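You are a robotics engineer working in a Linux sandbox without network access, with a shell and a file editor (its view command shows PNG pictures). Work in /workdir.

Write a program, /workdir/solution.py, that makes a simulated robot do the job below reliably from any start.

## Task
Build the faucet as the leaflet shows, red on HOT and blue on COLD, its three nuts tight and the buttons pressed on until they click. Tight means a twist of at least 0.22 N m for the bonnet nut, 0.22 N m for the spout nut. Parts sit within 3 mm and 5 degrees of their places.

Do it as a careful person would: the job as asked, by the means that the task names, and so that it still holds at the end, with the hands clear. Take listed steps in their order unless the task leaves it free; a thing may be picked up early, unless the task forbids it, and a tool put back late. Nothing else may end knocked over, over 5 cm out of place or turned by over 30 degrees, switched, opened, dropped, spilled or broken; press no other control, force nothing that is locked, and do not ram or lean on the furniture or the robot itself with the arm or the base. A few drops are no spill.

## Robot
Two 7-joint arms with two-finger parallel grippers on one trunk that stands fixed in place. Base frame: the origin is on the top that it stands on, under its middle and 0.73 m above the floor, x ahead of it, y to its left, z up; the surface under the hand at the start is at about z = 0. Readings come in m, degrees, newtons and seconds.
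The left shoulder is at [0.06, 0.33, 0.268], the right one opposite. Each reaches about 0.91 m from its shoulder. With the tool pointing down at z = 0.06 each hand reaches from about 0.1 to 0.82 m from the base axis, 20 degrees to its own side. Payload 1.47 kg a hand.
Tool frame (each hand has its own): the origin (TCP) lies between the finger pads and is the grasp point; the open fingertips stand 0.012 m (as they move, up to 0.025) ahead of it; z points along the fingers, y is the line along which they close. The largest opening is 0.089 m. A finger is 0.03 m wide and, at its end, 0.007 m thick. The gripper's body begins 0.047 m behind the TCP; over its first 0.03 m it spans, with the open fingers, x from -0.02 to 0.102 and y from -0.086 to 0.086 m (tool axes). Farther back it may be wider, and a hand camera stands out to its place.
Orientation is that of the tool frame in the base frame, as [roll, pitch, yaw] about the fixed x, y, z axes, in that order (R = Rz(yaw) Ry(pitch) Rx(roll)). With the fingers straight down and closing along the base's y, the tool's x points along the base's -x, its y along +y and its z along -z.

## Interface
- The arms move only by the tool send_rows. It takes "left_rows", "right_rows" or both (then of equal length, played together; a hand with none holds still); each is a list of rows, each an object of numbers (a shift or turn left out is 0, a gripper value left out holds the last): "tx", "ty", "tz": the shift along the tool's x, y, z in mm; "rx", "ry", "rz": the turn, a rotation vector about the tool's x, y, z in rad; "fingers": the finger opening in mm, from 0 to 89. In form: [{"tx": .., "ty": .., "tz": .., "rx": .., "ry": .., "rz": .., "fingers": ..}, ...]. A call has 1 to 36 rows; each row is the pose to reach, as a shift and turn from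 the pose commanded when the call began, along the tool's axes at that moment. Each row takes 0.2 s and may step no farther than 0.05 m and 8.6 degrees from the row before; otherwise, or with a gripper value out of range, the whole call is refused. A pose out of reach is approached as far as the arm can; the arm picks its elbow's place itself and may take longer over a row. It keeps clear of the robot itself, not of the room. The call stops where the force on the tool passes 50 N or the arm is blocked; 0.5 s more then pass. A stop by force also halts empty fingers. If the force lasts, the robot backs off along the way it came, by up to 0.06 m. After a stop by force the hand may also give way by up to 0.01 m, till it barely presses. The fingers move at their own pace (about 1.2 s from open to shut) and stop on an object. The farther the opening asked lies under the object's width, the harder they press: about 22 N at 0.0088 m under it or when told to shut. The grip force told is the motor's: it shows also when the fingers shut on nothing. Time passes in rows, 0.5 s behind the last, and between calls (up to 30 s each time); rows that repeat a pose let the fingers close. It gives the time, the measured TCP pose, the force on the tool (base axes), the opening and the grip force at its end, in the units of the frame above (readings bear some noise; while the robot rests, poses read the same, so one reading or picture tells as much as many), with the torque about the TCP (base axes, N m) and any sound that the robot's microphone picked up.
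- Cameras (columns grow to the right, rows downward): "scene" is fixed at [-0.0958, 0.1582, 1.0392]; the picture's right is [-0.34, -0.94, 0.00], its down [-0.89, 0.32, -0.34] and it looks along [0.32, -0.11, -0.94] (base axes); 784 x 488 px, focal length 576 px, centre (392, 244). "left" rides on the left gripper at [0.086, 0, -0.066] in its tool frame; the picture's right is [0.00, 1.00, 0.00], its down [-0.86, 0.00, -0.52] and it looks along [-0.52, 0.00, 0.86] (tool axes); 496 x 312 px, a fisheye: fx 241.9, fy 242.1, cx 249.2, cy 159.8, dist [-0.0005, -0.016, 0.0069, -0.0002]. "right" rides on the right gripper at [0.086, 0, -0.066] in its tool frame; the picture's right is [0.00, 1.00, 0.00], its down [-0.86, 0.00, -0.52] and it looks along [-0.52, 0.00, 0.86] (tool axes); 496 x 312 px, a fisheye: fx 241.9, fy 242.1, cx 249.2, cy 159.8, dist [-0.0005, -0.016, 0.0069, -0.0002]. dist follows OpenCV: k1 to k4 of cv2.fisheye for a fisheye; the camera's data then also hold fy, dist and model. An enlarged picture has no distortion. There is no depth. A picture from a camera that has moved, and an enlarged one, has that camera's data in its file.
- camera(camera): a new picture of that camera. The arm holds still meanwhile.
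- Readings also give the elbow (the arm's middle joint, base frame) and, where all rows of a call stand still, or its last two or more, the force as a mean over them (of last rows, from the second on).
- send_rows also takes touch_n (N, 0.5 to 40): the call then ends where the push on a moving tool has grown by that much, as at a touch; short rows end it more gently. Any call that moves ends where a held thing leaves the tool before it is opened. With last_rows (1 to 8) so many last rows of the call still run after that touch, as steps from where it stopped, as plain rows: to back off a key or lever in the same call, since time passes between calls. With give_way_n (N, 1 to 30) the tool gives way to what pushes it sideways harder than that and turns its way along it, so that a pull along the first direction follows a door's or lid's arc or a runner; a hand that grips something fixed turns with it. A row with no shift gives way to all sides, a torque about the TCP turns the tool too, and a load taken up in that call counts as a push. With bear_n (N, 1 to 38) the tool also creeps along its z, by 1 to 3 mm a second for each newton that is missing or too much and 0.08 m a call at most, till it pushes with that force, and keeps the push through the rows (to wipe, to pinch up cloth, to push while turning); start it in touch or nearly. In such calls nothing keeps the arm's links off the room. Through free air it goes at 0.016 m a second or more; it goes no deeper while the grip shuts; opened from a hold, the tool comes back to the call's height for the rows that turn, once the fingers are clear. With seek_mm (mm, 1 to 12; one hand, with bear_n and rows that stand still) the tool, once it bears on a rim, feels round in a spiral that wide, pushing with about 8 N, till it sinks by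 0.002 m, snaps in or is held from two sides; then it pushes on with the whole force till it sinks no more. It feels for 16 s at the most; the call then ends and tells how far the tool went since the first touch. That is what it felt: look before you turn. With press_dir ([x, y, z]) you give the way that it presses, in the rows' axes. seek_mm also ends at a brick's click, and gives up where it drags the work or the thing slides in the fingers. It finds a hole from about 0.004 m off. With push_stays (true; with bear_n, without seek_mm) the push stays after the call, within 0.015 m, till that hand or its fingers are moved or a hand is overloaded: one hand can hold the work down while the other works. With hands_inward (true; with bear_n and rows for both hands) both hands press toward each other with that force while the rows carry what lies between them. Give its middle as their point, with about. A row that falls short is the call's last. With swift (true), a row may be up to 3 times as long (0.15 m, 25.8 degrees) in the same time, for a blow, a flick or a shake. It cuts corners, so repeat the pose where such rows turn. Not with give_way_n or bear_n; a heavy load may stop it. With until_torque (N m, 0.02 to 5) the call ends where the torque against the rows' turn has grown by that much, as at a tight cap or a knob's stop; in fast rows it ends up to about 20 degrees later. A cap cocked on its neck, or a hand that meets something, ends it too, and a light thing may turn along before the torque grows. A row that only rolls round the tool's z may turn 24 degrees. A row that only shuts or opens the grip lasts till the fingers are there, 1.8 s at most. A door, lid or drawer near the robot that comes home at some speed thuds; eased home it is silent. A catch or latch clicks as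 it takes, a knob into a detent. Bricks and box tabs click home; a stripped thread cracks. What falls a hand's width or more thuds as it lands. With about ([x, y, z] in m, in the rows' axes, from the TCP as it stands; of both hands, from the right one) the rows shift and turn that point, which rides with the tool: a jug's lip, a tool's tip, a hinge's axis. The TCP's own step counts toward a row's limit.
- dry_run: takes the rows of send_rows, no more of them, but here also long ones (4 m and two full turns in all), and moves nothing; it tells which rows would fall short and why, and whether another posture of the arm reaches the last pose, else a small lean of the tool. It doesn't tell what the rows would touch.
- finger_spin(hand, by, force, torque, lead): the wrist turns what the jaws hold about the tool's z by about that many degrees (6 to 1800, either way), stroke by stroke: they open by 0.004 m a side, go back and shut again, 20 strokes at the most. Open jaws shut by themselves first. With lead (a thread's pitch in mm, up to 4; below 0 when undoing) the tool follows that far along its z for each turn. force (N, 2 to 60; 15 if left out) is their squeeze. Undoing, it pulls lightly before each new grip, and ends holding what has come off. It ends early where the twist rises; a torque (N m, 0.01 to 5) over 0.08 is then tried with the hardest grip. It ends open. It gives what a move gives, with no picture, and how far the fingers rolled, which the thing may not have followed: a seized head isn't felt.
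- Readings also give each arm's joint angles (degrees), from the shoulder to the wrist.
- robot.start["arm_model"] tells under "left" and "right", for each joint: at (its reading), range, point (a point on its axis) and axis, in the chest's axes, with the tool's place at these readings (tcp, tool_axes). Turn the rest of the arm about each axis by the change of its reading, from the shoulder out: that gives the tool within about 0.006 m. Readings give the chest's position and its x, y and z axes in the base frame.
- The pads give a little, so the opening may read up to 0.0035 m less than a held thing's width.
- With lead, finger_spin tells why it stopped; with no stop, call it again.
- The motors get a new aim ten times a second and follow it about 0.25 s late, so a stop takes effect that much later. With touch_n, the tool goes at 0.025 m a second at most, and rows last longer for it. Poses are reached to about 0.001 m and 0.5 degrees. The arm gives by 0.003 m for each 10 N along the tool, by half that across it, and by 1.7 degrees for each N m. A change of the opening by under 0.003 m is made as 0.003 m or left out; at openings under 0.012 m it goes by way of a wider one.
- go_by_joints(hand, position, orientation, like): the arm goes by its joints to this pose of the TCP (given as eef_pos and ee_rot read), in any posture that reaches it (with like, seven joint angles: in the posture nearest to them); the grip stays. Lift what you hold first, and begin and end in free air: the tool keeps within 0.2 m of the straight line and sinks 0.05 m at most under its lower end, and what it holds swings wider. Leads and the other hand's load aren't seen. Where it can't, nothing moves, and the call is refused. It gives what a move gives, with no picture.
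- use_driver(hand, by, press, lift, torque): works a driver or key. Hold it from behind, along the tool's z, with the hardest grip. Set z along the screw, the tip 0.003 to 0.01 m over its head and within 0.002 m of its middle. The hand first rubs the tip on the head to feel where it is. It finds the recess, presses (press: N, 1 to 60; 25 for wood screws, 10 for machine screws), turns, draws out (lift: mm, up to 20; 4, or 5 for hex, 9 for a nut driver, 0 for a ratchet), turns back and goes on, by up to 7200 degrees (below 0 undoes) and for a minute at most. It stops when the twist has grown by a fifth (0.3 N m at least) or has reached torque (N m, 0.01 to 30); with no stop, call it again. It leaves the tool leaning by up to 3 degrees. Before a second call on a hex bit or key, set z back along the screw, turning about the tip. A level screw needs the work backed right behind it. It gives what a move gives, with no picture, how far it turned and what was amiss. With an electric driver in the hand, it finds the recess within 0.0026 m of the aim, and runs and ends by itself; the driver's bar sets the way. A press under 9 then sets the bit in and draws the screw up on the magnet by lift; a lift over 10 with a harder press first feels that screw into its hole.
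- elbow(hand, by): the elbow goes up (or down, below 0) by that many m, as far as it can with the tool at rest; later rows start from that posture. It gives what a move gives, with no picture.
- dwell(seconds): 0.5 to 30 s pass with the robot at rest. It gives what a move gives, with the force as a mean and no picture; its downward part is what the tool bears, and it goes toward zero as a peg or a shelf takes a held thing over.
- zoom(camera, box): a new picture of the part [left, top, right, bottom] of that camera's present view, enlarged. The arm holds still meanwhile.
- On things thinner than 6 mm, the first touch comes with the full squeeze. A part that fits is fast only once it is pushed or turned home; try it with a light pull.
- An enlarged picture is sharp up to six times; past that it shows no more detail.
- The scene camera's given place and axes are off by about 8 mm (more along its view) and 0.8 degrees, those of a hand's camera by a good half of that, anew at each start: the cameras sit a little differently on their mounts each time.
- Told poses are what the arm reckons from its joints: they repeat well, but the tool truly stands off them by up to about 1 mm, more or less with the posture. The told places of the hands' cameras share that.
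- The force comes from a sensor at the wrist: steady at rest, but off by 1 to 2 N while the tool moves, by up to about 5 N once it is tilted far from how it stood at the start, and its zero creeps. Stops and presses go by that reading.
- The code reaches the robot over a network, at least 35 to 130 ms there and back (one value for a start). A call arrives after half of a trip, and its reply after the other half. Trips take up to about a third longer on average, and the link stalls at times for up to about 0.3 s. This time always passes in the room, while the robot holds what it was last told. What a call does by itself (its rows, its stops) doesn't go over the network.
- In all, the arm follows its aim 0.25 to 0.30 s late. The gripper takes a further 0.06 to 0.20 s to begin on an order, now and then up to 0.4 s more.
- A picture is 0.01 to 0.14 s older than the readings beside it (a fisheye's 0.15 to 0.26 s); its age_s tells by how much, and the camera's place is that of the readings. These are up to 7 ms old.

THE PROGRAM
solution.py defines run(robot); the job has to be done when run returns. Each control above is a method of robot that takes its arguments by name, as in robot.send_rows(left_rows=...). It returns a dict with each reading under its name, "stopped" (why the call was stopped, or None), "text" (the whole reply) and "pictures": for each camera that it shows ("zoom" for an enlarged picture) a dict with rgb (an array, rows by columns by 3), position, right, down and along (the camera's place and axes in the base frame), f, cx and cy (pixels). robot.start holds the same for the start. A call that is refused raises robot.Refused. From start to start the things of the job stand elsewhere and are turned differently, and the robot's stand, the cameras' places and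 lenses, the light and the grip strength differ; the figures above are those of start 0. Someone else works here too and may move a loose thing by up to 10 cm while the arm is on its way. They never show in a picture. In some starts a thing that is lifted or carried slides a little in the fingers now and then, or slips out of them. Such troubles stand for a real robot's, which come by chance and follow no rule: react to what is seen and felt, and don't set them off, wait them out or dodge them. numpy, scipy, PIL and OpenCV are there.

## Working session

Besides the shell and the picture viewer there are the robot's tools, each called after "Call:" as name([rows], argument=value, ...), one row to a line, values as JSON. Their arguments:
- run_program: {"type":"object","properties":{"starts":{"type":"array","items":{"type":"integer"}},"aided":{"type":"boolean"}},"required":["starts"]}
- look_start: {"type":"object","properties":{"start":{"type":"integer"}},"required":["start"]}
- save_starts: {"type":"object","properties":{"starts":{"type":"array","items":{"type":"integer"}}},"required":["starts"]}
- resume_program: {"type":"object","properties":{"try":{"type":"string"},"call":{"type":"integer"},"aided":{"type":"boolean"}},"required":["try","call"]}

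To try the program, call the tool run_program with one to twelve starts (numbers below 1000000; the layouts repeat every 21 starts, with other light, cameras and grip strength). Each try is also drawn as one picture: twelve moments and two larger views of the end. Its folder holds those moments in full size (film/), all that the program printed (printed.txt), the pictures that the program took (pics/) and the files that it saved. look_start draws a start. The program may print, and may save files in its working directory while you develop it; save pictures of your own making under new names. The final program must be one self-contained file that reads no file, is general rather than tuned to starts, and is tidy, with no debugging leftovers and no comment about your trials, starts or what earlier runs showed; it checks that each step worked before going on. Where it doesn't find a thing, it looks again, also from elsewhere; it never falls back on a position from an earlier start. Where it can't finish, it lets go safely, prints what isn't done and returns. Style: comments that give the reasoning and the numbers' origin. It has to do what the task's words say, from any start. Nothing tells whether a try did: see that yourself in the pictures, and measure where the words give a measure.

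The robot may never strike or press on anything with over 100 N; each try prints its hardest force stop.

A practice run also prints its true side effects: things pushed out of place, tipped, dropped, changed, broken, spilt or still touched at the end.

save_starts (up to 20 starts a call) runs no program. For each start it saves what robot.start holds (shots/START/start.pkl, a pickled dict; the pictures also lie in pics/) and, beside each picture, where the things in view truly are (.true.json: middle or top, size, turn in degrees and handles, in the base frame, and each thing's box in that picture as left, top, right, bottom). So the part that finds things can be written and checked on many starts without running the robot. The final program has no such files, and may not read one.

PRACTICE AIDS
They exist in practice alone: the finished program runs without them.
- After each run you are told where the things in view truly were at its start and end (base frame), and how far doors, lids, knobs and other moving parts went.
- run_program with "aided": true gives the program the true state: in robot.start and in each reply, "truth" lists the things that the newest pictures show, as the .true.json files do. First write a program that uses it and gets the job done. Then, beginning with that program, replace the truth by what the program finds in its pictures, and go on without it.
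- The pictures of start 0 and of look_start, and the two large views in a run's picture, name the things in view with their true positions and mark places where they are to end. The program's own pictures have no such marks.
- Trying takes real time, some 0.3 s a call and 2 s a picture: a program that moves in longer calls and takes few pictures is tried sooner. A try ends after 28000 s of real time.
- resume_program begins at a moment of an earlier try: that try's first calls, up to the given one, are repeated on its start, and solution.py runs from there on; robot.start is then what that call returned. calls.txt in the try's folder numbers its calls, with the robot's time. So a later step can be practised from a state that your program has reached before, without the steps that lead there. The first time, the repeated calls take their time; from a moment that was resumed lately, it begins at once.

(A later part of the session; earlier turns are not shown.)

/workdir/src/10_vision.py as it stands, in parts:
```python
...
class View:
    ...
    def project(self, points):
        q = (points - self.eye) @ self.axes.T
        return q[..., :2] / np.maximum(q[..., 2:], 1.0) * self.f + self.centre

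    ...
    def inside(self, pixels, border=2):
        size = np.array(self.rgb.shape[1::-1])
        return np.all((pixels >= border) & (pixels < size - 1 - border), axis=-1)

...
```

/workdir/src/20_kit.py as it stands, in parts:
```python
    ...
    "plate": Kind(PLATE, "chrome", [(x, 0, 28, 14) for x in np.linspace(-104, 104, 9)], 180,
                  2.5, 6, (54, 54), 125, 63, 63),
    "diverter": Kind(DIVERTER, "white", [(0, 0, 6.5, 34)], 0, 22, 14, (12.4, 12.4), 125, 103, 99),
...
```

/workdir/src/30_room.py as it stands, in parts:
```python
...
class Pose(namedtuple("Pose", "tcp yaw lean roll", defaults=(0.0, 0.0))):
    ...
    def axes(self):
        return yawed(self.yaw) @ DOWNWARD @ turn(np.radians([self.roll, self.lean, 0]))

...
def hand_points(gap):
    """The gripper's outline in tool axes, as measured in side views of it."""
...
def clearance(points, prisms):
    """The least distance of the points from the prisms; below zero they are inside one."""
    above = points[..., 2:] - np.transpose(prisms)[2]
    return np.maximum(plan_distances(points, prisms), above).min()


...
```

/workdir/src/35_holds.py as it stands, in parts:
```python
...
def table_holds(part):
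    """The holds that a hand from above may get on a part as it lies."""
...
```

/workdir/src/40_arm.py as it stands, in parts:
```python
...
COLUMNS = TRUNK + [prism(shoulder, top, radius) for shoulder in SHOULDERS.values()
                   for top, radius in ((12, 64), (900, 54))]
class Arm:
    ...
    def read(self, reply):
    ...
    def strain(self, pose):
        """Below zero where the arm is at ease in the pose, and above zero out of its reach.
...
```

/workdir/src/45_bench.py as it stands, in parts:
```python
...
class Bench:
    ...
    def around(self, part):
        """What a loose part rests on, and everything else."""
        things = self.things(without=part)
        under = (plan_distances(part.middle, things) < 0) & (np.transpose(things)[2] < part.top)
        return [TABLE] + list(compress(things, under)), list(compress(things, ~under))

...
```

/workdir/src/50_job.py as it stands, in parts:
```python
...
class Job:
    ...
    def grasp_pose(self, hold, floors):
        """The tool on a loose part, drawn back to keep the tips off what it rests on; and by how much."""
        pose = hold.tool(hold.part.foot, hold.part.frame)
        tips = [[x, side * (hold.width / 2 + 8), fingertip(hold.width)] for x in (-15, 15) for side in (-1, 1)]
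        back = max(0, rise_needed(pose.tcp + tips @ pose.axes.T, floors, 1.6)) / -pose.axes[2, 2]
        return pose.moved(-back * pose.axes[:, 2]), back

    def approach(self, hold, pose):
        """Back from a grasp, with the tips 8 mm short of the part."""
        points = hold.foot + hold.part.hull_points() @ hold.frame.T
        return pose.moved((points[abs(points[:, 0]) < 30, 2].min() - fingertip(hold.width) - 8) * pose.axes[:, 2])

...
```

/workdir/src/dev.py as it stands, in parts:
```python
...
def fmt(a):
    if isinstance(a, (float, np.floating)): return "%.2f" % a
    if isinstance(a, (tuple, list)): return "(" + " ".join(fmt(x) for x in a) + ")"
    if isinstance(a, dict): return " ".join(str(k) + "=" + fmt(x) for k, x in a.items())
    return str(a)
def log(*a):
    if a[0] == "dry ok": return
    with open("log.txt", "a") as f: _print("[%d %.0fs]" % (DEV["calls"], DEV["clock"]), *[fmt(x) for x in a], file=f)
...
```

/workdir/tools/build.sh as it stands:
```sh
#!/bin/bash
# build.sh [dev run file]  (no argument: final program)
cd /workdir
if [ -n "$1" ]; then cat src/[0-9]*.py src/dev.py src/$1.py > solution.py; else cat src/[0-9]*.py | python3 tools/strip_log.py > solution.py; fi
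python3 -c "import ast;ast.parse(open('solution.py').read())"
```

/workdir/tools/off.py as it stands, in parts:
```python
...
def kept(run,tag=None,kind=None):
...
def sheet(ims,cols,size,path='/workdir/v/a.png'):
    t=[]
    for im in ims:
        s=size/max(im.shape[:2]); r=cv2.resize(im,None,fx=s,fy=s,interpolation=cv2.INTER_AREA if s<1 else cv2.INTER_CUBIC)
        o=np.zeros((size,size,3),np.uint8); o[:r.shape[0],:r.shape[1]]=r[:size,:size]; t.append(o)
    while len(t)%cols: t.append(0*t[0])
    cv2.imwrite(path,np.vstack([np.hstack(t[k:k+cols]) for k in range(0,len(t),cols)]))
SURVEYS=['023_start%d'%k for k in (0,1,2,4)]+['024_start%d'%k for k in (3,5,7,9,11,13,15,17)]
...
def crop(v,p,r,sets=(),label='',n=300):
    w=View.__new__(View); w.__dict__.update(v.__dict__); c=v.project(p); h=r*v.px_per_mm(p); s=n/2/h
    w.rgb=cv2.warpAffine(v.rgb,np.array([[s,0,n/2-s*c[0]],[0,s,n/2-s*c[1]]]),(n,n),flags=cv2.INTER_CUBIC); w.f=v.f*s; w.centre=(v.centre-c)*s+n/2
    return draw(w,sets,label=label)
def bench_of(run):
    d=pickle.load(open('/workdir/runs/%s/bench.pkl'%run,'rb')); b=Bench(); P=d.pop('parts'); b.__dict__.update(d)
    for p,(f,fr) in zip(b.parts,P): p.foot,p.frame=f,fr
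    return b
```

```bash
cd /workdir && cat > tools/t11.py <<'EOF'
exec(open('/workdir/tools/off.py').read())
class Fake:
    start=pickle.load(open('/workdir/shots/0/start.pkl','rb'))
for run in SURVEYS[:1]+SURVEYS[8:9]:
    job=Job(Fake); job.bench=b=bench_of(run); p=b.parts[0]
    floors,things=b.around(p); _print(p.foot,p.yaw,b.middle,len(floors))
    for hold in table_holds(p):
        pose,back=job.grasp_pose(hold,floors); near=job.approach(hold,pose)
        pts=np.vstack([q.tcp+hand_points(hold.width+12)@q.axes.T for q in (pose,near)])
        if hold.pitch<10:_print(fmt(pose),'%.1f %.1f'%(back,hold.spare),fmt([a.strain(pose) for a in job.arms]),fmt([clearance(pts,things),clearance(pts,COLUMNS),clearance(pts,floors)]),np.array(things[np.argmin([clearance(pts,[t]) for t in things])]))
EOF
OMP_NUM_THREADS=1 python3 tools/t11.py
```

```text
[233.1 -82.7  -0. ] 88.61756781349192 [360.9 -51.    0. ] 1
([233.1 -82.7  24.4] 88.62 0.00 0.00) 0.0 8.0 (-6.14 -80.90) (0.96 96.76 4.96) [360.9 -51.   63.    0.    1.    0.   44.  144. ]
([233.1 -81.8  25.4] 88.62 8.00 -0.00) 0.0 7.3 (-4.50 -54.19) (0.51 98.87 4.11) [360.9 -51.   63.    0.    1.    0.   44.  144. ]
([233.1 -83.6  25.4] 88.62 -8.00 0.00) 0.0 7.3 (-8.02 -110.06) (0.51 92.39 4.11) [360.9 -51.   63.    0.    1.    0.   44.  144. ]
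([233.1 -82.7  24.4] -91.38 0.00 0.00) 0.0 8.0 (-71.88 -15.60) (0.96 96.76 4.96) [360.9 -51.   63.    0.    1.    0.   44.  144. ]
([233.1 -83.6  25.4] -91.38 8.00 -0.00) 0.0 7.3 (-100.27 -12.39) (0.51 92.39 4.11) [360.9 -51.   63.    0.    1.    0.   44.  144. ]
([233.1 -81.8  25.4] -91.38 -8.00 0.00) 0.0 7.3 (-44.63 -19.47) (0.51 98.87 4.11) [360.9 -51.   63.    0.    1.    0.   44.  144. ]
[232.3 -69.9  -0.4] 92.45451174707989 [358.1 -49.4   0. ] 1
([232.3 -69.9  24. ] 92.45 0.00 0.00) 0.0 8.0 (-2.86 -91.00) (0.61 92.62 4.61) [358.1 -49.4  63.    0.    1.    0.   44.  144. ]
([232.3 -69.1  25.4] 92.45 8.00 -0.00) 0.3 7.3 (-1.39 -65.07) (0.47 94.79 4.07) [358.1 -49.4  63.    0.    1.    0.   44.  144. ]
([232.4 -70.8  25.4] 92.45 -8.00 0.00) 0.3 7.3 (-4.55 -119.42) (0.47 88.15 4.07) [358.1 -49.4  63.    0.    1.    0.   44.  144. ]
([232.3 -69.9  24. ] -87.55 0.00 0.00) 0.0 8.0 (-81.98 -17.99) (0.61 92.62 4.61) [358.1 -49.4  63.    0.    1.    0.   44.  144. ]
([232.4 -70.8  25.4] -87.55 8.00 -0.00) 0.3 7.3 (-109.67 -14.66) (0.47 88.15 4.07) [358.1 -49.4  63.    0.    1.    0.   44.  144. ]
([232.3 -69.1  25.4] -87.55 -8.00 0.00) 0.3 7.3 (-55.54 -21.94) (0.47 94.79 4.07) [358.1 -49.4  63.    0.    1.    0.   44.  144. ]
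```

```bash
cd /workdir && sed -i 's/                  2.5, 6, (54, 54)/                  5, 6, (54, 54)/' src/20_kit.py && OMP_NUM_THREADS=1 python3 tools/t10.py | cut -c1-70 && tools/build.sh dev_run
```

```text
023_start0 7s plate clear 39, diverter l -16 (22), hot seal r -7 (34),
023_start1 6s plate clear -10, plate NONE, diverter l -24 (9), hot sea
023_start2 8s plate clear -20, plate r 16 (3), diverter l -7 (29), hot
023_start4 6s plate clear 42, diverter l -24 (10), hot seal r -24 (10)
024_start3 8s plate clear 28, diverter l -7 (25), hot seal r -7 (25), 
024_start5 7s plate clear -0, plate NONE, diverter l -16 (10), hot sea
024_start7 7s plate clear 15, diverter l -7 (24), hot seal r -24 (11),
024_start9 6s plate clear -4, plate NONE, diverter l -24 (11), hot sea
024_start11 8s plate clear 30, diverter l -7 (22), hot seal r -7 (32),
024_start13 9s plate clear 14, cold seal r -16 (24), cold cartridge l 
024_start15 8s plate clear 28, diverter l -7 (28), hot seal r -7 (20),
024_start17 9s plate clear -2, diverter l -7 (30), hot seal r -7 (23),
```

Call:
run_program(starts=[21,22,23,26,27,29], aided=true)

```text
start 21: the program ran to its end; ended at 920 s after 438 calls; force stops 0; side effects: none; picture: runs/031_start21/film.png
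truly, at the start (base frame, m): cover plate middle [0.233, -0.082, 0.007], turned -91.0 degrees; valve seal middle [0.166, -0.141, 0.007], turned -103.0 degrees; hot cartridge middle [0.175, 0.144, 0.037], turned -92.0 degrees; valve shroud middle [0.324, -0.246, 0.025], turned -92.0 degrees; cross handle middle [0.406, 0.142, 0.008], turned -70.0 degrees; valve seal middle [0.246, -0.346, 0.007], turned -120.0 degrees; cold cartridge middle [0.179, 0.244, 0.037], turned -92.0 degrees; valve shroud middle [0.332, -0.381, 0.025], turned -93.0 degrees; cross handle middle [0.383, 0.272, 0.008], turned -47.0 degrees; spray diverter middle [0.177, 0.194, 0.022], turned -92.0 degrees; bearing ring middle [0.52, -0.258, 0.004], turned -72.0 degrees; swivel spout middle [0.395, 0.381, 0.056], turned -101.0 degrees; bonnet nut middle [0.251, 0.164, 0.009], turned -97.0 degrees; hot button middle [0.39, -0.373, 0.006], turned -124.0 degrees; bonnet nut middle [0.315, 0.174, 0.009], turned -68.0 degrees; cold button middle [0.398, -0.217, 0.006], turned -121.0 degrees
truly, at the end (base frame, m): cover plate middle [0.36, -0.051, 0.07], turned -90.0 degrees; valve seal middle [0.36, -0.152, 0.08], turned -129.0 degrees; hot cartridge middle [0.36, 0.052, 0.119], turned -77.0 degrees; valve shroud middle [0.36, 0.053, 0.102], turned 13.0 degrees; cross handle middle [0.36, 0.052, 0.135], turned -90.0 degrees; valve seal middle [0.36, 0.053, 0.08], turned -49.0 degrees; cold cartridge middle [0.36, -0.152, 0.119], turned -117.0 degrees; valve shroud middle [0.36, -0.152, 0.102], turned -33.0 degrees; cross handle middle [0.36, -0.153, 0.135], turned -89.0 degrees; spray diverter middle [0.36, -0.05, 0.116], turned -91.0 degrees; bearing ring middle [0.36, -0.05, 0.081], turned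 61.0 degrees; swivel spout middle [0.275, -0.051, 0.134], turned -89.0 degrees; bonnet nut middle [0.36, 0.052, 0.109], turned -139.0 degrees; hot button middle [0.36, 0.052, 0.149], turned -69.0 degrees; bonnet nut middle [0.36, -0.152, 0.109], turned -110.0 degrees; cold button middle [0.36, -0.152, 0.149], turned 19.0 degrees
spout nut: the fingers did not close on it
spout nut: it is not where it was seen
spout nut: it slipped out of the fingers
Not done: spout nut

start 22: the program ran to its end; ended at 1000 s after 456 calls; force stops 0; side effects: herb basil tipped; herb dill tipped; herb thyme tipped; herb basil was pushed out of place; herb thyme was pushed out of place; herb dill was pushed out of place; picture: runs/031_start22/film.png
truly, at the start (base frame, m): cover plate middle [0.223, 0.018, 0.007], turned -76.0 degrees; valve seal middle [0.089, -0.14, 0.007], turned -86.0 degrees; hot cartridge middle [0.155, 0.223, 0.037], turned -104.0 degrees; valve shroud middle [0.259, -0.172, 0.025], turned -69.0 degrees; cross handle middle [0.389, 0.097, 0.008], turned -95.0 degrees; valve seal middle [0.148, -0.224, 0.007], turned -108.0 degrees; cold cartridge middle [0.179, 0.32, 0.037], turned -104.0 degrees; valve shroud middle [0.194, -0.311, 0.025], turned -105.0 degrees; cross handle middle [0.459, 0.294, 0.008], turned -32.0 degrees; spray diverter middle [0.167, 0.271, 0.022], turned -104.0 degrees; bearing ring middle [0.425, -0.289, 0.004], turned -70.0 degrees; swivel spout middle [0.377, 0.409, 0.056], turned -90.0 degrees; bonnet nut middle [0.262, 0.211, 0.009], turned -114.0 degrees; hot button middle [0.335, -0.24, 0.006], turned -83.0 degrees; bonnet nut middle [0.261, 0.275, 0.009], turned -85.0 degrees; cold button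 middle [0.4, -0.108, 0.006], turned -81.0 degrees
truly, at the end (base frame, m): cover plate middle [0.31, -0.001, 0.07], turned -90.0 degrees; valve seal middle [0.309, -0.102, 0.08], turned -118.0 degrees; hot cartridge middle [0.31, 0.102, 0.119], turned -104.0 degrees; valve shroud middle [0.31, -0.529, 0.024], turned -145.0 degrees; cross handle middle [0.389, 0.097, 0.008], turned -95.0 degrees; valve seal middle [0.234, -0.148, 0.007], turned -96.0 degrees; cold cartridge middle [0.31, -0.102, 0.119], turned -159.0 degrees; valve shroud middle [0.31, 0.101, 0.102], turned -56.0 degrees; cross handle middle [0.31, -0.102, 0.126], turned 180.0 degrees; spray diverter middle [0.31, 0.0, 0.116], turned -131.0 degrees; bearing ring middle [0.31, 0.0, 0.081], turned -26.0 degrees; swivel spout middle [0.228, 0.003, 0.127], turned -92.0 degrees; bonnet nut middle [0.31, 0.102, 0.109], turned -145.0 degrees; hot button middle [0.31, 0.102, 0.149], turned -45.0 degrees; bonnet nut middle [0.31, -0.102, 0.109], turned -145.0 degrees; cold button middle [0.31, -0.102, 0.149], turned -66.0 degrees
hot seal: it slipped out of the fingers
hot seal: no hand can get at it
hot seal: no hand can get at it
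cold shroud: it slipped out of the fingers
cold shroud: it is nowhere to be seen
hot handle: no hand can get at it
hot handle: no hand can get at it
hot handle: no hand can get at it
Not done: hot seal, cold shroud, hot handle

start 23: the program ran to its end; ended at 976 s after 475 calls; force stops 0; side effects: none; picture: runs/031_start23/film.png
truly, at the start (base frame, m): cover plate middle [0.249, -0.087, 0.007], turned -119.0 degrees; valve seal middle [0.235, -0.245, 0.007], turned -82.0 degrees; hot cartridge middle [0.201, 0.153, 0.037], turned -105.0 degrees; valve shroud middle [0.295, -0.269, 0.025], turned -86.0 degrees; cross handle middle [0.403, 0.135, 0.008], turned -43.0 degrees; valve seal middle [0.167, -0.273, 0.007], turned -79.0 degrees; cold cartridge middle [0.226, 0.25, 0.037], turned -105.0 degrees; valve shroud middle [0.315, -0.372, 0.025], turned -114.0 degrees; cross handle middle [0.5, 0.163, 0.008], turned -69.0 degrees; spray diverter middle [0.213, 0.201, 0.022], turned -105.0 degrees; bearing ring middle [0.457, -0.365, 0.004], turned -78.0 degrees; swivel spout middle [0.28, 0.342, 0.056], turned -100.0 degrees; bonnet nut middle [0.306, 0.138, 0.009], turned -86.0 degrees; hot button middle [0.355, -0.31, 0.006], turned -124.0 degrees; bonnet nut middle [0.306, 0.24, 0.009], turned -74.0 degrees; cold button middle [0.413, -0.253, 0.006], turned -57.0 degrees
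truly, at the end (base frame, m): cover plate middle [0.36, -0.05, 0.07], turned -90.0 degrees; valve seal middle [0.36, -0.151, 0.08], turned -60.0 degrees; hot cartridge middle [0.36, 0.052, 0.119], turned -104.0 degrees; valve shroud middle [0.36, 0.052, 0.102], turned -51.0 degrees; cross handle middle [0.36, -0.152, 0.135], turned -180.0 degrees; valve seal middle [0.36, 0.051, 0.08], turned -63.0 degrees; cold cartridge middle [0.36, -0.152, 0.119], turned -135.0 degrees; valve shroud middle [0.36, -0.152, 0.102], turned -54.0 degrees; cross handle middle [0.36, 0.052, 0.135], turned -91.0 degrees; spray diverter middle [0.36, -0.05, 0.116], turned -121.0 degrees; bearing ring middle [0.36, -0.049, 0.081], turned -33.0 degrees; swivel spout middle [0.285, 0.321, 0.047], turned -94.0 degrees; bonnet nut middle [0.36, -0.152, 0.109], turned 125.0 degrees; hot button middle [0.36, 0.052, 0.151], turned -78.0 degrees; bonnet nut middle [0.36, 0.052, 0.109], turned -124.0 degrees; cold button middle [0.36, -0.152, 0.149], turned 5.0 degrees
spout: it is nowhere to be seen
spout nut: the fingers met something on the way down
spout nut: it is not where it was seen
spout nut: the arm fell short of its goal
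Not done: spout, spout nut

start 26: the program ran to its end; ended at 1019 s after 431 calls; force stops 0; side effects: none; picture: runs/031_start26/film.png
truly, at the start (base frame, m): cover plate middle [0.212, 0.02, 0.007], turned -75.0 degrees; valve seal middle [0.061, -0.081, 0.007], turned -87.0 degrees; hot cartridge middle [0.164, 0.206, 0.037], turned -116.0 degrees; valve shroud middle [0.261, -0.208, 0.025], turned -79.0 degrees; cross handle middle [0.382, 0.133, 0.008], turned -44.0 degrees; valve seal middle [0.056, -0.137, 0.007], turned -123.0 degrees; cold cartridge middle [0.207, 0.296, 0.037], turned -116.0 degrees; valve shroud middle [0.265, -0.331, 0.025], turned -89.0 degrees; cross handle middle [0.41, 0.304, 0.008], turned -23.0 degrees; spray diverter middle [0.185, 0.251, 0.022], turned -116.0 degrees; bearing ring middle [0.405, -0.259, 0.004], turned -116.0 degrees; swivel spout middle [0.375, 0.421, 0.056], turned -74.0 degrees; bonnet nut middle [0.276, 0.207, 0.009], turned -88.0 degrees; hot button middle [0.321, -0.326, 0.006], turned -74.0 degrees; bonnet nut middle [0.279, 0.268, 0.009], turned -90.0 degrees; cold button middle [0.337, -0.173, 0.006], turned -126.0 degrees
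truly, at the end (base frame, m): cover plate middle [0.311, 0.0, 0.07], turned -90.0 degrees; valve seal middle [0.309, -0.101, 0.08], turned 1.0 degrees; hot cartridge middle [0.31, 0.102, 0.119], turned -116.0 degrees; valve shroud middle [0.311, -0.102, 0.102], turned -64.0 degrees; cross handle middle [0.31, -0.102, 0.135], turned -93.0 degrees; valve seal middle [0.311, 0.103, 0.08], turned -151.0 degrees; cold cartridge middle [0.31, -0.102, 0.119], turned -161.0 degrees; valve shroud middle [0.31, 0.102, 0.102], turned -29.0 degrees; cross handle middle [0.31, 0.102, 0.135], turned -91.0 degrees; spray diverter middle [0.31, 0.0, 0.116], turned -133.0 degrees; bearing ring middle [0.31, 0.0, 0.081], turned -102.0 degrees; swivel spout middle [0.228, 0.003, 0.127], turned -92.0 degrees; bonnet nut middle [0.31, 0.102, 0.109], turned -123.0 degrees; hot button middle [0.31, 0.102, 0.151], turned -15.0 degrees; bonnet nut middle [0.31, -0.102, 0.109], turned -156.0 degrees; cold button middle [0.31, -0.102, 0.151], turned -5.0 degrees
The faucet is built.

start 27: the program ran to its end; ended at 1049 s after 474 calls; force stops 0; side effects: none; picture: runs/031_start27/film.png
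truly, at the start (base frame, m): cover plate middle [0.21, -0.071, 0.007], turned -117.0 degrees; valve seal middle [0.25, -0.239, 0.007], turned -106.0 degrees; hot cartridge middle [0.185, 0.166, 0.037], turned -120.0 degrees; valve shroud middle [0.34, -0.247, 0.025], turned -116.0 degrees; cross handle middle [0.459, 0.16, 0.008], turned -89.0 degrees; valve seal middle [0.206, -0.228, 0.007], turned -112.0 degrees; cold cartridge middle [0.236, 0.252, 0.037], turned -120.0 degrees; valve shroud middle [0.336, -0.36, 0.025], turned -72.0 degrees; cross handle middle [0.487, 0.251, 0.008], turned -22.0 degrees; spray diverter middle [0.211, 0.209, 0.022], turned -120.0 degrees; bearing ring middle [0.461, -0.371, 0.004], turned -100.0 degrees; swivel spout middle [0.37, 0.384, 0.056], turned -90.0 degrees; bonnet nut middle [0.319, 0.167, 0.009], turned -104.0 degrees; hot button middle [0.485, -0.288, 0.006], turned -96.0 degrees; bonnet nut middle [0.311, 0.265, 0.009], turned -82.0 degrees; cold button middle [0.483, -0.229, 0.006], turned -114.0 degrees
truly, at the end (base frame, m): cover plate middle [0.361, -0.049, 0.07], turned -90.0 degrees; valve seal middle [0.36, 0.051, 0.08], turned -86.0 degrees; hot cartridge middle [0.36, 0.052, 0.119], turned -110.0 degrees; valve shroud middle [0.36, 0.052, 0.102], turned -11.0 degrees; cross handle middle [0.361, 0.052, 0.135], turned 180.0 degrees; valve seal middle [0.36, -0.152, 0.08], turned -130.0 degrees; cold cartridge middle [0.36, -0.152, 0.119], turned -155.0 degrees; valve shroud middle [0.36, -0.152, 0.102], turned -27.0 degrees; cross handle middle [0.36, -0.152, 0.135], turned 91.0 degrees; spray diverter middle [0.36, -0.05, 0.116], turned -136.0 degrees; bearing ring middle [0.36, -0.05, 0.081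], turned -17.0 degrees; swivel spout middle [0.278, -0.047, 0.127], turned -92.0 degrees; bonnet nut middle [0.36, -0.152, 0.109], turned -147.0 degrees; hot button middle [0.36, 0.052, 0.149], turned -126.0 degrees; bonnet nut middle [0.36, 0.052, 0.109], turned -136.0 degrees; cold button middle [0.36, -0.152, 0.149], turned -146.0 degrees
spout nut: it slipped out of the fingers
cold handle: it slipped out of the fingers
The faucet is built.

start 29: the program ran to its end; ended at 1022 s after 452 calls; force stops 0; side effects: none; picture: runs/031_start29/film.png
truly, at the start (base frame, m): cover plate middle [0.165, -0.016, 0.007], turned -110.0 degrees; valve seal middle [0.228, -0.232, 0.007], turned -67.0 degrees; hot cartridge middle [0.182, 0.181, 0.037], turned -99.0 degrees; valve shroud middle [0.287, -0.22, 0.025], turned -74.0 degrees; cross handle middle [0.383, 0.181, 0.008], turned -80.0 degrees; valve seal middle [0.146, -0.282, 0.007], turned -88.0 degrees; cold cartridge middle [0.198, 0.28, 0.037], turned -99.0 degrees; valve shroud middle [0.236, -0.33, 0.025], turned -64.0 degrees; cross handle middle [0.44, 0.274, 0.008], turned -46.0 degrees; spray diverter middle [0.19, 0.231, 0.022], turned -99.0 degrees; bearing ring middle [0.405, -0.223, 0.004], turned -99.0 degrees; swivel spout middle [0.274, 0.401, 0.056], turned -81.0 degrees; bonnet nut middle [0.265, 0.204, 0.009], turned -95.0 degrees; hot button middle [0.302, -0.279, 0.006], turned -116.0 degrees; bonnet nut middle [0.264, 0.292, 0.009], turned -103.0 degrees; cold button middle [0.35, -0.254, 0.006], turned -99.0 degrees
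truly, at the end (base frame, m): cover plate middle [0.31, 0.001, 0.07], turned -90.0 degrees; valve seal middle [0.31, -0.102, 0.08], turned -52.0 degrees; hot cartridge middle [0.31, 0.102, 0.119], turned -99.0 degrees; valve shroud middle [0.31, 0.102, 0.102], turned -39.0 degrees; cross handle middle [0.31, -0.102, 0.135], turned -179.0 degrees; valve seal middle [0.147, -0.28, 0.007], turned -90.0 degrees; cold cartridge middle [0.31, -0.102, 0.119], turned -140.0 degrees; valve shroud middle [0.31, -0.102, 0.102], turned -19.0 degrees; cross handle middle [0.311, 0.102, 0.135], turned -90.0 degrees; spray diverter middle [0.31, 0.0, 0.116], turned -126.0 degrees; bearing ring middle [0.31, 0.0, 0.081], turned -24.0 degrees; swivel spout middle [0.228, 0.003, 0.127], turned -92.0 degrees; bonnet nut middle [0.31, -0.102, 0.109], turned -144.0 degrees; hot button middle [0.31, 0.102, 0.149], turned -68.0 degrees; bonnet nut middle [0.31, 0.102, 0.109], turned -153.0 degrees; cold button middle [0.31, -0.102, 0.149], turned -71.0 degrees
hot seal: the arm fell short of its goal
hot seal: the arm fell short of its goal
hot seal: the arm fell short of its goal
Not done: hot seal
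```

```bash
cd /workdir; cat > tools/sec.sh <<'EOF'
#!/bin/bash
# sec.sh run "part name" [width]
awk -v p="===== $2" '/=====/{on=(index($0,p)>0 && length($0)==index($0,p)+length(p)-1)} on' /workdir/runs/$1/log.txt | cut -c1-${3:-230}
EOF
chmod +x tools/sec.sh; echo 21; grep -a "found" runs/031_start21/log.txt | tail -3; tools/sec.sh 031_start21 "spout nut" | grep -av "find "; echo 22; tools/sec.sh 031_start22 "hot seal";  tools/sec.sh 031_start22 "cold shroud" | grep -av "find "; tools/sec.sh 031_start22 "hot handle" | head -3; tools/sec.sh 031_start22 "cold handle"; echo 29; tools/sec.sh 031_start29 "hot seal" | head -12
```

```text
21
[84 107s] found shroud chrome (0.77 0.68 0.26 0.02 0.00 0.00)
[84 107s] found handle chrome (0.56 0.55 0.06 0.06)
[84 107s] found spout nut chrome (0.57 0.35 0.35 0.33 0.10 0.00)
[325 750s] ===== spout nut
[326 750s] plan spout nut right ([ 451.  -260.8   32.1] 90.00 0.00 0.00) end 0 pitch 0.00 0
[329 754s] look spout nut 0.68 paint 0.82 [ 449.2 -259.5    0.1] off [-1.8  1.3  0.1] yaw 0.00 0.00
[332 759s] gripped spout nut 0.00 19.60 [ 0.  -0.4  0.4]
[333 760s] PRINT spout nut: the fingers did not close on it
[333 760s] ===== spout nut
[334 760s] dry right hand would fall short: row 26, 27, 28, 32 (row 26: joint 7 at its end (1 is at the shoulder); short by 0.0 m and 23.0 degrees; another posture of the arm reaches the last pose) [ -1.8   8.8  11.5 144.3  -3.9  
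[335 760s] plan spout nut right ([ 449.2 -259.5   32.1] 0.00 0.00 0.00) end 0 pitch 0.00 1
[338 765s] look spout nut 0.00 paint 0.00 [ 449.2 -259.5   -0. ] off [0. 0. 0.] yaw 0.00 0.00
[338 765s] PRINT spout nut: it is not where it was seen
[338 765s] ===== spout nut
[343 768s] plan spout nut right ([ 355.7 -281.7   32.1] 15.00 0.00 0.00) end 0 pitch 0.00 0
[346 772s] look spout nut 0.75 paint 0.82 [ 357.  -278.6    0.3] off [1.3 3.1 0.3] yaw 0.00 0.00
[349 777s] gripped spout nut 36.70 27.80 [ 0.1 -0.4  0.6]
[350 777s] in hand spout nut 0.62 shift [-0.1  0.1 -0.1] tilt 0.21 gap 36.70 
[351 779s]    reply (stopped in row 7 (right hand): the held thing left the tool)
[351 779s] PRINT spout nut: it slipped out of the fingers
[351 779s] DROPPED spout nut [ 357.  -278.5   29.3] ([ 356.4 -278.6   61.8] 15.00 -0.00 -0.20)
[353 782s] FELL spout nut ()
22
[131 199s] ===== hot seal
[134 205s] plan hot seal right ([ 147.3 -220.2   35.1] 60.00 -24.00 0.00) end 0 pitch 24.00 0
[137 210s] look hot seal 0.69 paint 0.84 [ 148.8 -223.3    0. ] off [ 3.  -0.6  0. ] yaw 0.00 0.00
[140 215s] gripped hot seal 16.30 22.00 [ 0.4 -0.5  1.1]
[141 215s] in hand hot seal 0.35 shift [ 0.1  0.8 -0. ] tilt 1.74 gap 16.30 TRUE shift [-1.  -0.3  0.2] tilt 1
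[144 218s]    reply (stopped in row 5 (right hand): the held thing left the tool)
[144 218s] PRINT hot seal: it slipped out of the fingers
[144 218s] DROPPED hot seal [ 196.6 -140.1   99.4] ([ 198.5 -136.9  135.6] 59.98 -23.90 0.09)
[146 221s] FELL hot seal (([  89. -140.    7.] 0.00 -86.00 0) ([ 234. -148.    7.] 0.00 -96.00 0))
[146 221s] ===== hot seal
[150 225s] find hot seal (200 105) ((0.78 [ 233.7 -147.6   -0. ]) (0.17 [ 189.3 -486.7   -0. ]) (0.06 [253.5 126.    0. ]))
[150 225s] PRINT hot seal: no hand can get at it
[150 225s] ===== hot seal
[150 225s] PRINT hot seal: no hand can get at it
[310 678s] ===== cold shroud
[311 678s] plan cold shroud right ([ 258.3 -170.8   42.9] -90.00 0.00 0.00) end 0 pitch 0.00 0
[314 685s] look cold shroud 0.86 paint 0.53 [ 259.6 -171.2    0.6] off [ 1.3 -0.5  0.6] yaw 0.00 0.00
[317 690s] gripped cold shroud 47.90 21.10 [-0.6  0.2  0.4]
[318 690s] in hand cold shroud 0.82 shift [ 0.1  0.3 -0.7] tilt 0.65 gap 47.90 TRUE shift [1.2 0.9 0.1] tilt 0
[321 694s]    reply (heard: thud stopped in row 6 (right hand): the held thing left the tool)
[321 694s] PRINT cold shroud: it slipped out of the fingers
[321 694s] DROPPED cold shroud [ 270.9 -157.2  135.1] ([ 271.  -157.4  177.8] -60.20 -0.20 -0.00)
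[323 696s] FELL cold shroud (([ 310. -529.   24.] -10.00 -145.00 90) ([310. 101. 102.] 77.00 -56.00 0))
[323 696s] ===== cold shroud
[357 726s] PRINT cold shroud: it is nowhere to be seen
[380 864s] ===== hot handle
[380 864s] PRINT hot handle: no hand can get at it
[380 864s] ===== hot handle
[380 864s] ===== cold handle
[383 871s] plan cold handle left ([458.6 292.5  26.2] 101.90 0.00 0.00) end 0 pitch 0.00 0
[386 875s] look cold handle 0.70 paint 0.54 [458.8 291.4  -0.4] off [ 0.2 -1.  -0.4] yaw 56.90 56.90
[389 880s] gripped cold handle 43.90 21.60 [-0.5  0.1  0.3]
[390 880s] in hand cold handle 0.64 shift [-0.2 -0.1  1. ] tilt 0.10 gap 43.90 TRUE shift [ 2.5  1.  -0.3] tilt 0
[394 888s] in hand cold handle 0.70 shift [ 0.7 -0.1  0.9] tilt 0.05 gap 43.90 TRUE shift [ 0.9 -1.7 -0.2] tilt 0
[396 891s] lowered cold handle [ -0.2  -0.6 148.7] force [-0.8  0.2 -0.7] TRUE shift [ 0.  -1.6 -0.4] tilt 0
[397 910s]    reply (the left tool went since the first touch: [0.0007, -0.0005, -0.0032])
[397 910s] sought cold handle [  0.5  -0.6 114.4] force [  2.1 -10.    6.5]
[399 912s] lowered cold handle [  0.6  -0.7 114.5] force [-0.3 -0.6  0. ] TRUE shift [-0.5 -1.1 -3.6] tilt 2
[402 915s] after cold handle 0.62 [-0.5  0.6 -9.6] yaw -90.81 paint 0.65 (([389.  97.   8.] 0.00 -95.00 0) ([ 310. -102.  126.] 118.00 180.00 0))
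29
[123 182s] ===== hot seal
[126 188s] plan hot seal right ([ 148.4 -275.4   35.1] 45.00 -32.00 0.00) end 0 pitch 32.00 0
[129 193s] look hot seal 0.65 paint 0.71 [ 146.4 -280.1    0.3] off [ 2.6 -0.1  0.3] yaw 0.00 0.00
[132 198s] gripped hot seal 15.60 27.90 [ 1.  -0.3  0.3]
[133 198s] in hand hot seal 0.39 shift [-0.3  1.5 -0.4] tilt 0.15 gap 15.60 TRUE shift [-1.5 -0.2  0.8] tilt 0
[134 199s] short [-0.2 -0.2 25.2] [ 14.6 -22.9  27.9 173.7   7.8  59.2 -13.5]
[135 200s] short [-0.1 -0.1 25.3] [ 14.6 -22.9  28.  173.7   7.8  59.2 -13.5]
[135 200s] PRINT hot seal: the arm fell short of its goal
[136 202s] ===== hot seal
[140 207s] find hot seal (200 105) ((0.87 [ 145.7 -279.9    0. ]) (0.11 [ 188.  -488.3   -0. ]) (0.08 [ 189.3 -505.7   -0. ]))
[141 207s] plan hot seal right ([ 150.3 -275.4   35.1] 45.00 -32.00 0.00) end 0 pitch 32.00 0
[144 212s] look hot seal 0.66 paint 0.74 [ 146.8 -279.5    0.5] off [1.1 0.4 0.5] yaw 0.00 0.00
```

```bash
cd /workdir && echo 23; grep -a "found" runs/031_start23/log.txt | tail -5; tools/sec.sh 031_start23 "spout" | head -9; tools/sec.sh 031_start23 "spout nut" | grep -av "find "| head -24; tools/sec.sh 031_start23 "hot button" | tail -8; echo 26; tools/sec.sh 031_start26 "hot button" | tail -7;  tools/sec.sh 031_start26 "cold handle" | tail -7; echo 27;  tools/sec.sh 031_start27 "spout nut" | head -9; tools/sec.sh 031_start27 "cold handle" | head -9
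```

```text
23
[84 100s] found spout chrome (0.30 0.25 0.00)
[84 100s] found plate chrome (0.57 0.41 0.38)
[84 100s] found shroud chrome (0.72 0.68 0.43 0.23 0.18 0.17)
[84 100s] found handle chrome (0.57 0.54 0.07)
[84 100s] found spout nut chrome (0.64 0.61 0.31 0.14 0.08 0.03)
[271 626s] ===== spout
[273 634s] short [-3.9 -1.   1.6] [-53.2 -11.9  -5.4 104.7  -1.1  87.3 -88.8]
[278 639s] find spout (470 110) ()
[282 651s] find spout (200 105) ((0.11 [230.7 234.   14.5]))
[286 664s] find spout (335 230) ()
[292 683s] find spout (470 110) ((0.39 [ 423.2 -123.4   14.5]) (0.32 [ 376.2 -221.5   14.5]))
[296 695s] find spout (200 105) ()
[300 708s] find spout (335 230) ((0.25 [207.8 345.4  14.5]))
[306 725s] find spout (470 330) ((0.40 [ 400.  -580.5   14.5]) (0.00 [ 394.5 -505.6   14.5]))
[350 817s] ===== spout nut
[353 823s] plan spout nut left ([351.2 328.   32.1] 0.00 0.00 0.00) end 0 pitch 0.00 0
[356 826s] look spout nut 0.42 paint 0.31 [345.8 328.8   0.2] off [-5.4  0.7  0.2] yaw 0.00 0.00
[357 826s] plan spout nut left ([345.8 328.8  32.1] 0.00 0.00 0.00) end 0 pitch 0.00 0
[360 828s] look spout nut 0.49 paint 0.29 [346.7 328.9  -0.1] off [ 0.9  0.1 -0.1] yaw 0.00 0.00
[362 832s] met [0.5 0.1 4.6] [ 0.4 -0.1  1.3]
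[362 832s] PRINT spout nut: the fingers met something on the way down
[362 832s] ===== spout nut
[363 832s] plan spout nut left ([346.7 328.9  32.1] -30.00 0.00 0.00) end 0 pitch 0.00 0
[366 834s] look spout nut 0.44 paint 0.24 [350.1 337.4   0.5] off [3.4 8.4 0.5] yaw 0.00 0.00
[367 834s] plan spout nut left ([350.1 337.4  32.1] 30.00 0.00 0.00) end 0 pitch 0.00 0
[370 837s] look spout nut 0.38 paint 0.18 [348.  323.4  -0.1] off [ -2.1 -14.   -0.1] yaw 0.00 0.00
[371 837s] plan spout nut left ([348.  323.4  32.1] -30.00 0.00 0.00) end 0 pitch 0.00 0
[374 840s] look spout nut 0.41 paint 0.11 [359.1 332.1  -0.1] off [11.1  8.7 -0.1] yaw 0.00 0.00
[374 840s] PRINT spout nut: it is not where it was seen
[374 840s] ===== spout nut
[379 843s] plan spout nut left ([361.2 338.5  32.1] 30.00 0.00 0.00) end 0 pitch 0.00 0
[382 846s] look spout nut 0.38 paint 0.20 [358.4 325.8   0. ] off [ -2.8 -12.7   0. ] yaw 0.00 0.00
[383 846s] plan spout nut left ([358.4 325.8  32.1] -30.00 0.00 0.00) end 0 pitch 0.00 0
[386 849s] look spout nut 0.40 paint 0.40 [348.1 338.9   0.1] off [-10.3  13.1   0.1] yaw 0.00 0.00
[387 849s] plan spout nut left ([348.1 338.9  32.1] 30.00 0.00 0.00) end 0 pitch 0.00 0
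[390 853s] look spout nut 0.38 paint 0.16 [348.7 323.1  -0.3] off [  0.6 -15.8  -0.3] yaw 0.00 0.00
[391 854s] short [-6.  -2.6 -8.5] [-12.7 -15.4  15.7 164.3   6.9  30.3  26.3]
[392 855s] short [6.4 2.7 8.4] [-11.5 -13.4  15.4 166.5   9.3  27.   25.3]
[429 909s] plan hot button right ([ 354.4 -309.6   28. ] 0.00 0.00 0.00) end 0 pitch 0.00 0
[432 913s] look hot button 0.91 paint 0.93 [ 354.7 -310.9   -0.1] off [ 0.3 -1.3 -0.1] yaw 0.00 0.00
[435 917s] gripped hot button 16.80 27.30 [ 0.1 -0.5 -0.2]
[436 917s] in hand hot button 0.59 shift [-0.6  0.   0.8] tilt 0.34 gap 16.80 TRUE shift [ 0.7 -0.3  0.3] tilt 0
[440 923s] in hand hot button 0.61 shift [-0.1 -0.2  0.5] tilt 1.12 gap 16.80 TRUE shift [0.5 1.1 0.7] tilt 0
[442 927s] lowered hot button [  0.2   0.1 145.1] force [ 1.2 -1.7  4. ] TRUE shift [-0.1  0.9  1.1] tilt 0
[443 929s]    reply (heard: snap)
[445 930s] after hot button 0.77 [-0.1 -0.1  0.4] yaw 50.10 paint 1.00 (([360.  52. 151.] 145.00 -78.00 0))
26
[396 968s] look hot button 0.90 paint 0.89 [ 319.9 -326.6    0. ] off [0.3 0.8 0. ] yaw 0.00 0.00
[399 972s] gripped hot button 16.80 28.10 [-0.3 -0.2  0. ]
[400 972s] in hand hot button 0.70 shift [-1.  -0.2  1.3] tilt 0.84 gap 16.80 TRUE shift [ 0.7 -0.5  0.1] tilt 0
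[404 979s] in hand hot button 0.69 shift [-0.5 -1.3  0.3] tilt 1.66 gap 16.80 TRUE shift [1.3 0.8 0. ] tilt 0
[406 983s] lowered hot button [  0.5   0.2 144.6] force [-1.5 -1.4  3.6] TRUE shift [ 1.2  1.  -0.4] tilt 0
[407 985s]    reply (heard: snap)
[409 986s] after hot button 0.82 [-0.2 -0.3  0.8] yaw 60.00 paint 0.96 (([310. 102. 151.] 145.00 -15.00 0))
[382 932s]    reply (the left tool went since the first touch: [-0.0008, 0.0007, -0.0096] stopped in row 2 (left hand): it sank and bears again, or is held from two sides)
[382 932s] sought cold handle [ -1.4   0.7 138.8] force [ 0.3 -0.7  0.9]
[384 935s] lowered cold handle [ -1.6   0.7 139. ] force [ 0.5 -0.9 -0.7] TRUE shift [ 0.4  0.1 -4.1] tilt 11
[385 952s]    reply (the left tool went since the first touch: [0.0002, -0.0006, -0.004])
[385 952s] sought cold handle [ -1.2   0.5 134.9] force [-2.7  1.3  9.1]
[387 954s] lowered cold handle [ -1.1   0.4 135. ] force [ 0.4 -0.7  1.5] TRUE shift [ 0.8  0.1 -6.2] tilt 8
[390 957s] after cold handle 0.43 [-0.3  0.7 -1.1] yaw -1.39 paint 0.77 (([ 310. -102.  135.] 127.00 -93.00 0) ([310. 102. 135.] 127.00 -91.00 0))
27
[319 713s] ===== spout nut
[320 713s] plan spout nut right ([ 441.7 -142.    35.3] 165.00 32.00 -0.00) end 0 pitch 32.00 0
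[323 719s] look spout nut 0.67 paint 0.90 [ 435.3 -140.7    0.2] off [-0.6 -0.2  0.2] yaw 0.00 0.00
[326 724s] gripped spout nut 36.10 27.00 [-0.9  0.5  0. ]
[327 724s] in hand spout nut 0.54 shift [-0.4  0.1  0.7] tilt 1.13 gap 36.10 
[328 725s]    reply (stopped in row 6 (right hand): the held thing left the tool)
[328 725s] PRINT spout nut: it slipped out of the fingers
[328 725s] DROPPED spout nut [ 434.4 -141.1   29.9] ([ 441.  -142.9   64.8] 164.87 32.20 -0.09)
[330 728s] FELL spout nut ()
[383 920s] ===== cold handle
[384 920s] plan cold handle left ([486.2 251.4  26.2] 28.08 0.00 0.00) end 0 pitch 0.00 0
[387 923s] look cold handle 0.66 paint 0.49 [485.7 252.1  -0.4] off [-0.5  0.7 -0.4] yaw 69.36 73.08
[390 928s] gripped cold handle 44.00 27.90 [-0.2  0.3  1.1]
[391 928s] in hand cold handle 0.65 shift [0.  0.2 0.4] tilt 0.12 gap 44.00 TRUE shift [0.7 1.2 0.2] tilt 0
[394 933s]    reply (heard: thud stopped in row 10 (left hand): the held thing left the tool)
[394 933s] PRINT cold handle: it slipped out of the fingers
[394 933s] DROPPED cold handle [483.8  87.4 143.2] ([483.8  87.4 169.5] -4.30 -0.20 0.10)
[396 935s] FELL cold handle (([361.  52. 135.] 127.00 180.00 0) ([456. 191.   8.] 0.00 103.00 0))
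```

```bash
cd /workdir && ls runs/031_start22/pics | grep scene | grep png; cat > tools/t17.py <<'EOF'
ONLY='01234'
exec(open('/workdir/tools/off.py').read())
K=[x for x in kept('031_start23','survey')][:16]
ims=[]
for n,k,v,_ in K:
    p=np.array([285,335,40.])
    if v.inside(v.project(p),-40): ims.append(crop(v,p,130,label=n+k,n=480))
sc=sorted(glob.glob('/workdir/runs/031_start22/pics/*scene.png'))
ims+= [cv2.imread(sc[-1])[:,250:]]
sheet(ims,4,480)
EOF
python3 tools/t17.py; grep -a SPOUT runs/031_start2[1679]/log.txt | cut -c1-140
```

```text
000_scene.png
170_scene.png
362_scene.png
runs/031_start21/log.txt:[285 676s] SPOUT 180.19 (([275. -51. 134.] 84.00 -89.00 5))
runs/031_start21/log.txt:[436 914s] SPOUT 180.19 (([275. -51. 134.] 84.00 -89.00 5))
runs/031_start26/log.txt:[289 679s] SPOUT 180.06 (([226.   0. 123.] 77.00 -90.00 3))
runs/031_start26/log.txt:[348 883s] SPOUT 180.06 (([228.   3. 127.] 85.00 -92.00 0))
runs/031_start26/log.txt:[429 1013s] SPOUT 180.06 (([228.   3. 127.] 85.00 -92.00 0))
runs/031_start27/log.txt:[281 643s] SPOUT 180.07 (([273. -50. 137.] 80.00 -90.00 9))
runs/031_start27/log.txt:[363 886s] SPOUT 180.07 (([278. -47. 127.] 85.00 -92.00 0))
runs/031_start27/log.txt:[472 1043s] SPOUT 180.07 (([278. -47. 127.] 85.00 -92.00 0))
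runs/031_start29/log.txt:[303 678s] SPOUT 179.74 (([226.   1. 123.] 77.00 -90.00 3))
runs/031_start29/log.txt:[362 884s] SPOUT 179.74 (([228.   3. 127.] 85.00 -92.00 0))
runs/031_start29/log.txt:[450 1016s] SPOUT 179.74 (([228.   3. 127.] 85.00 -92.00 0))
```

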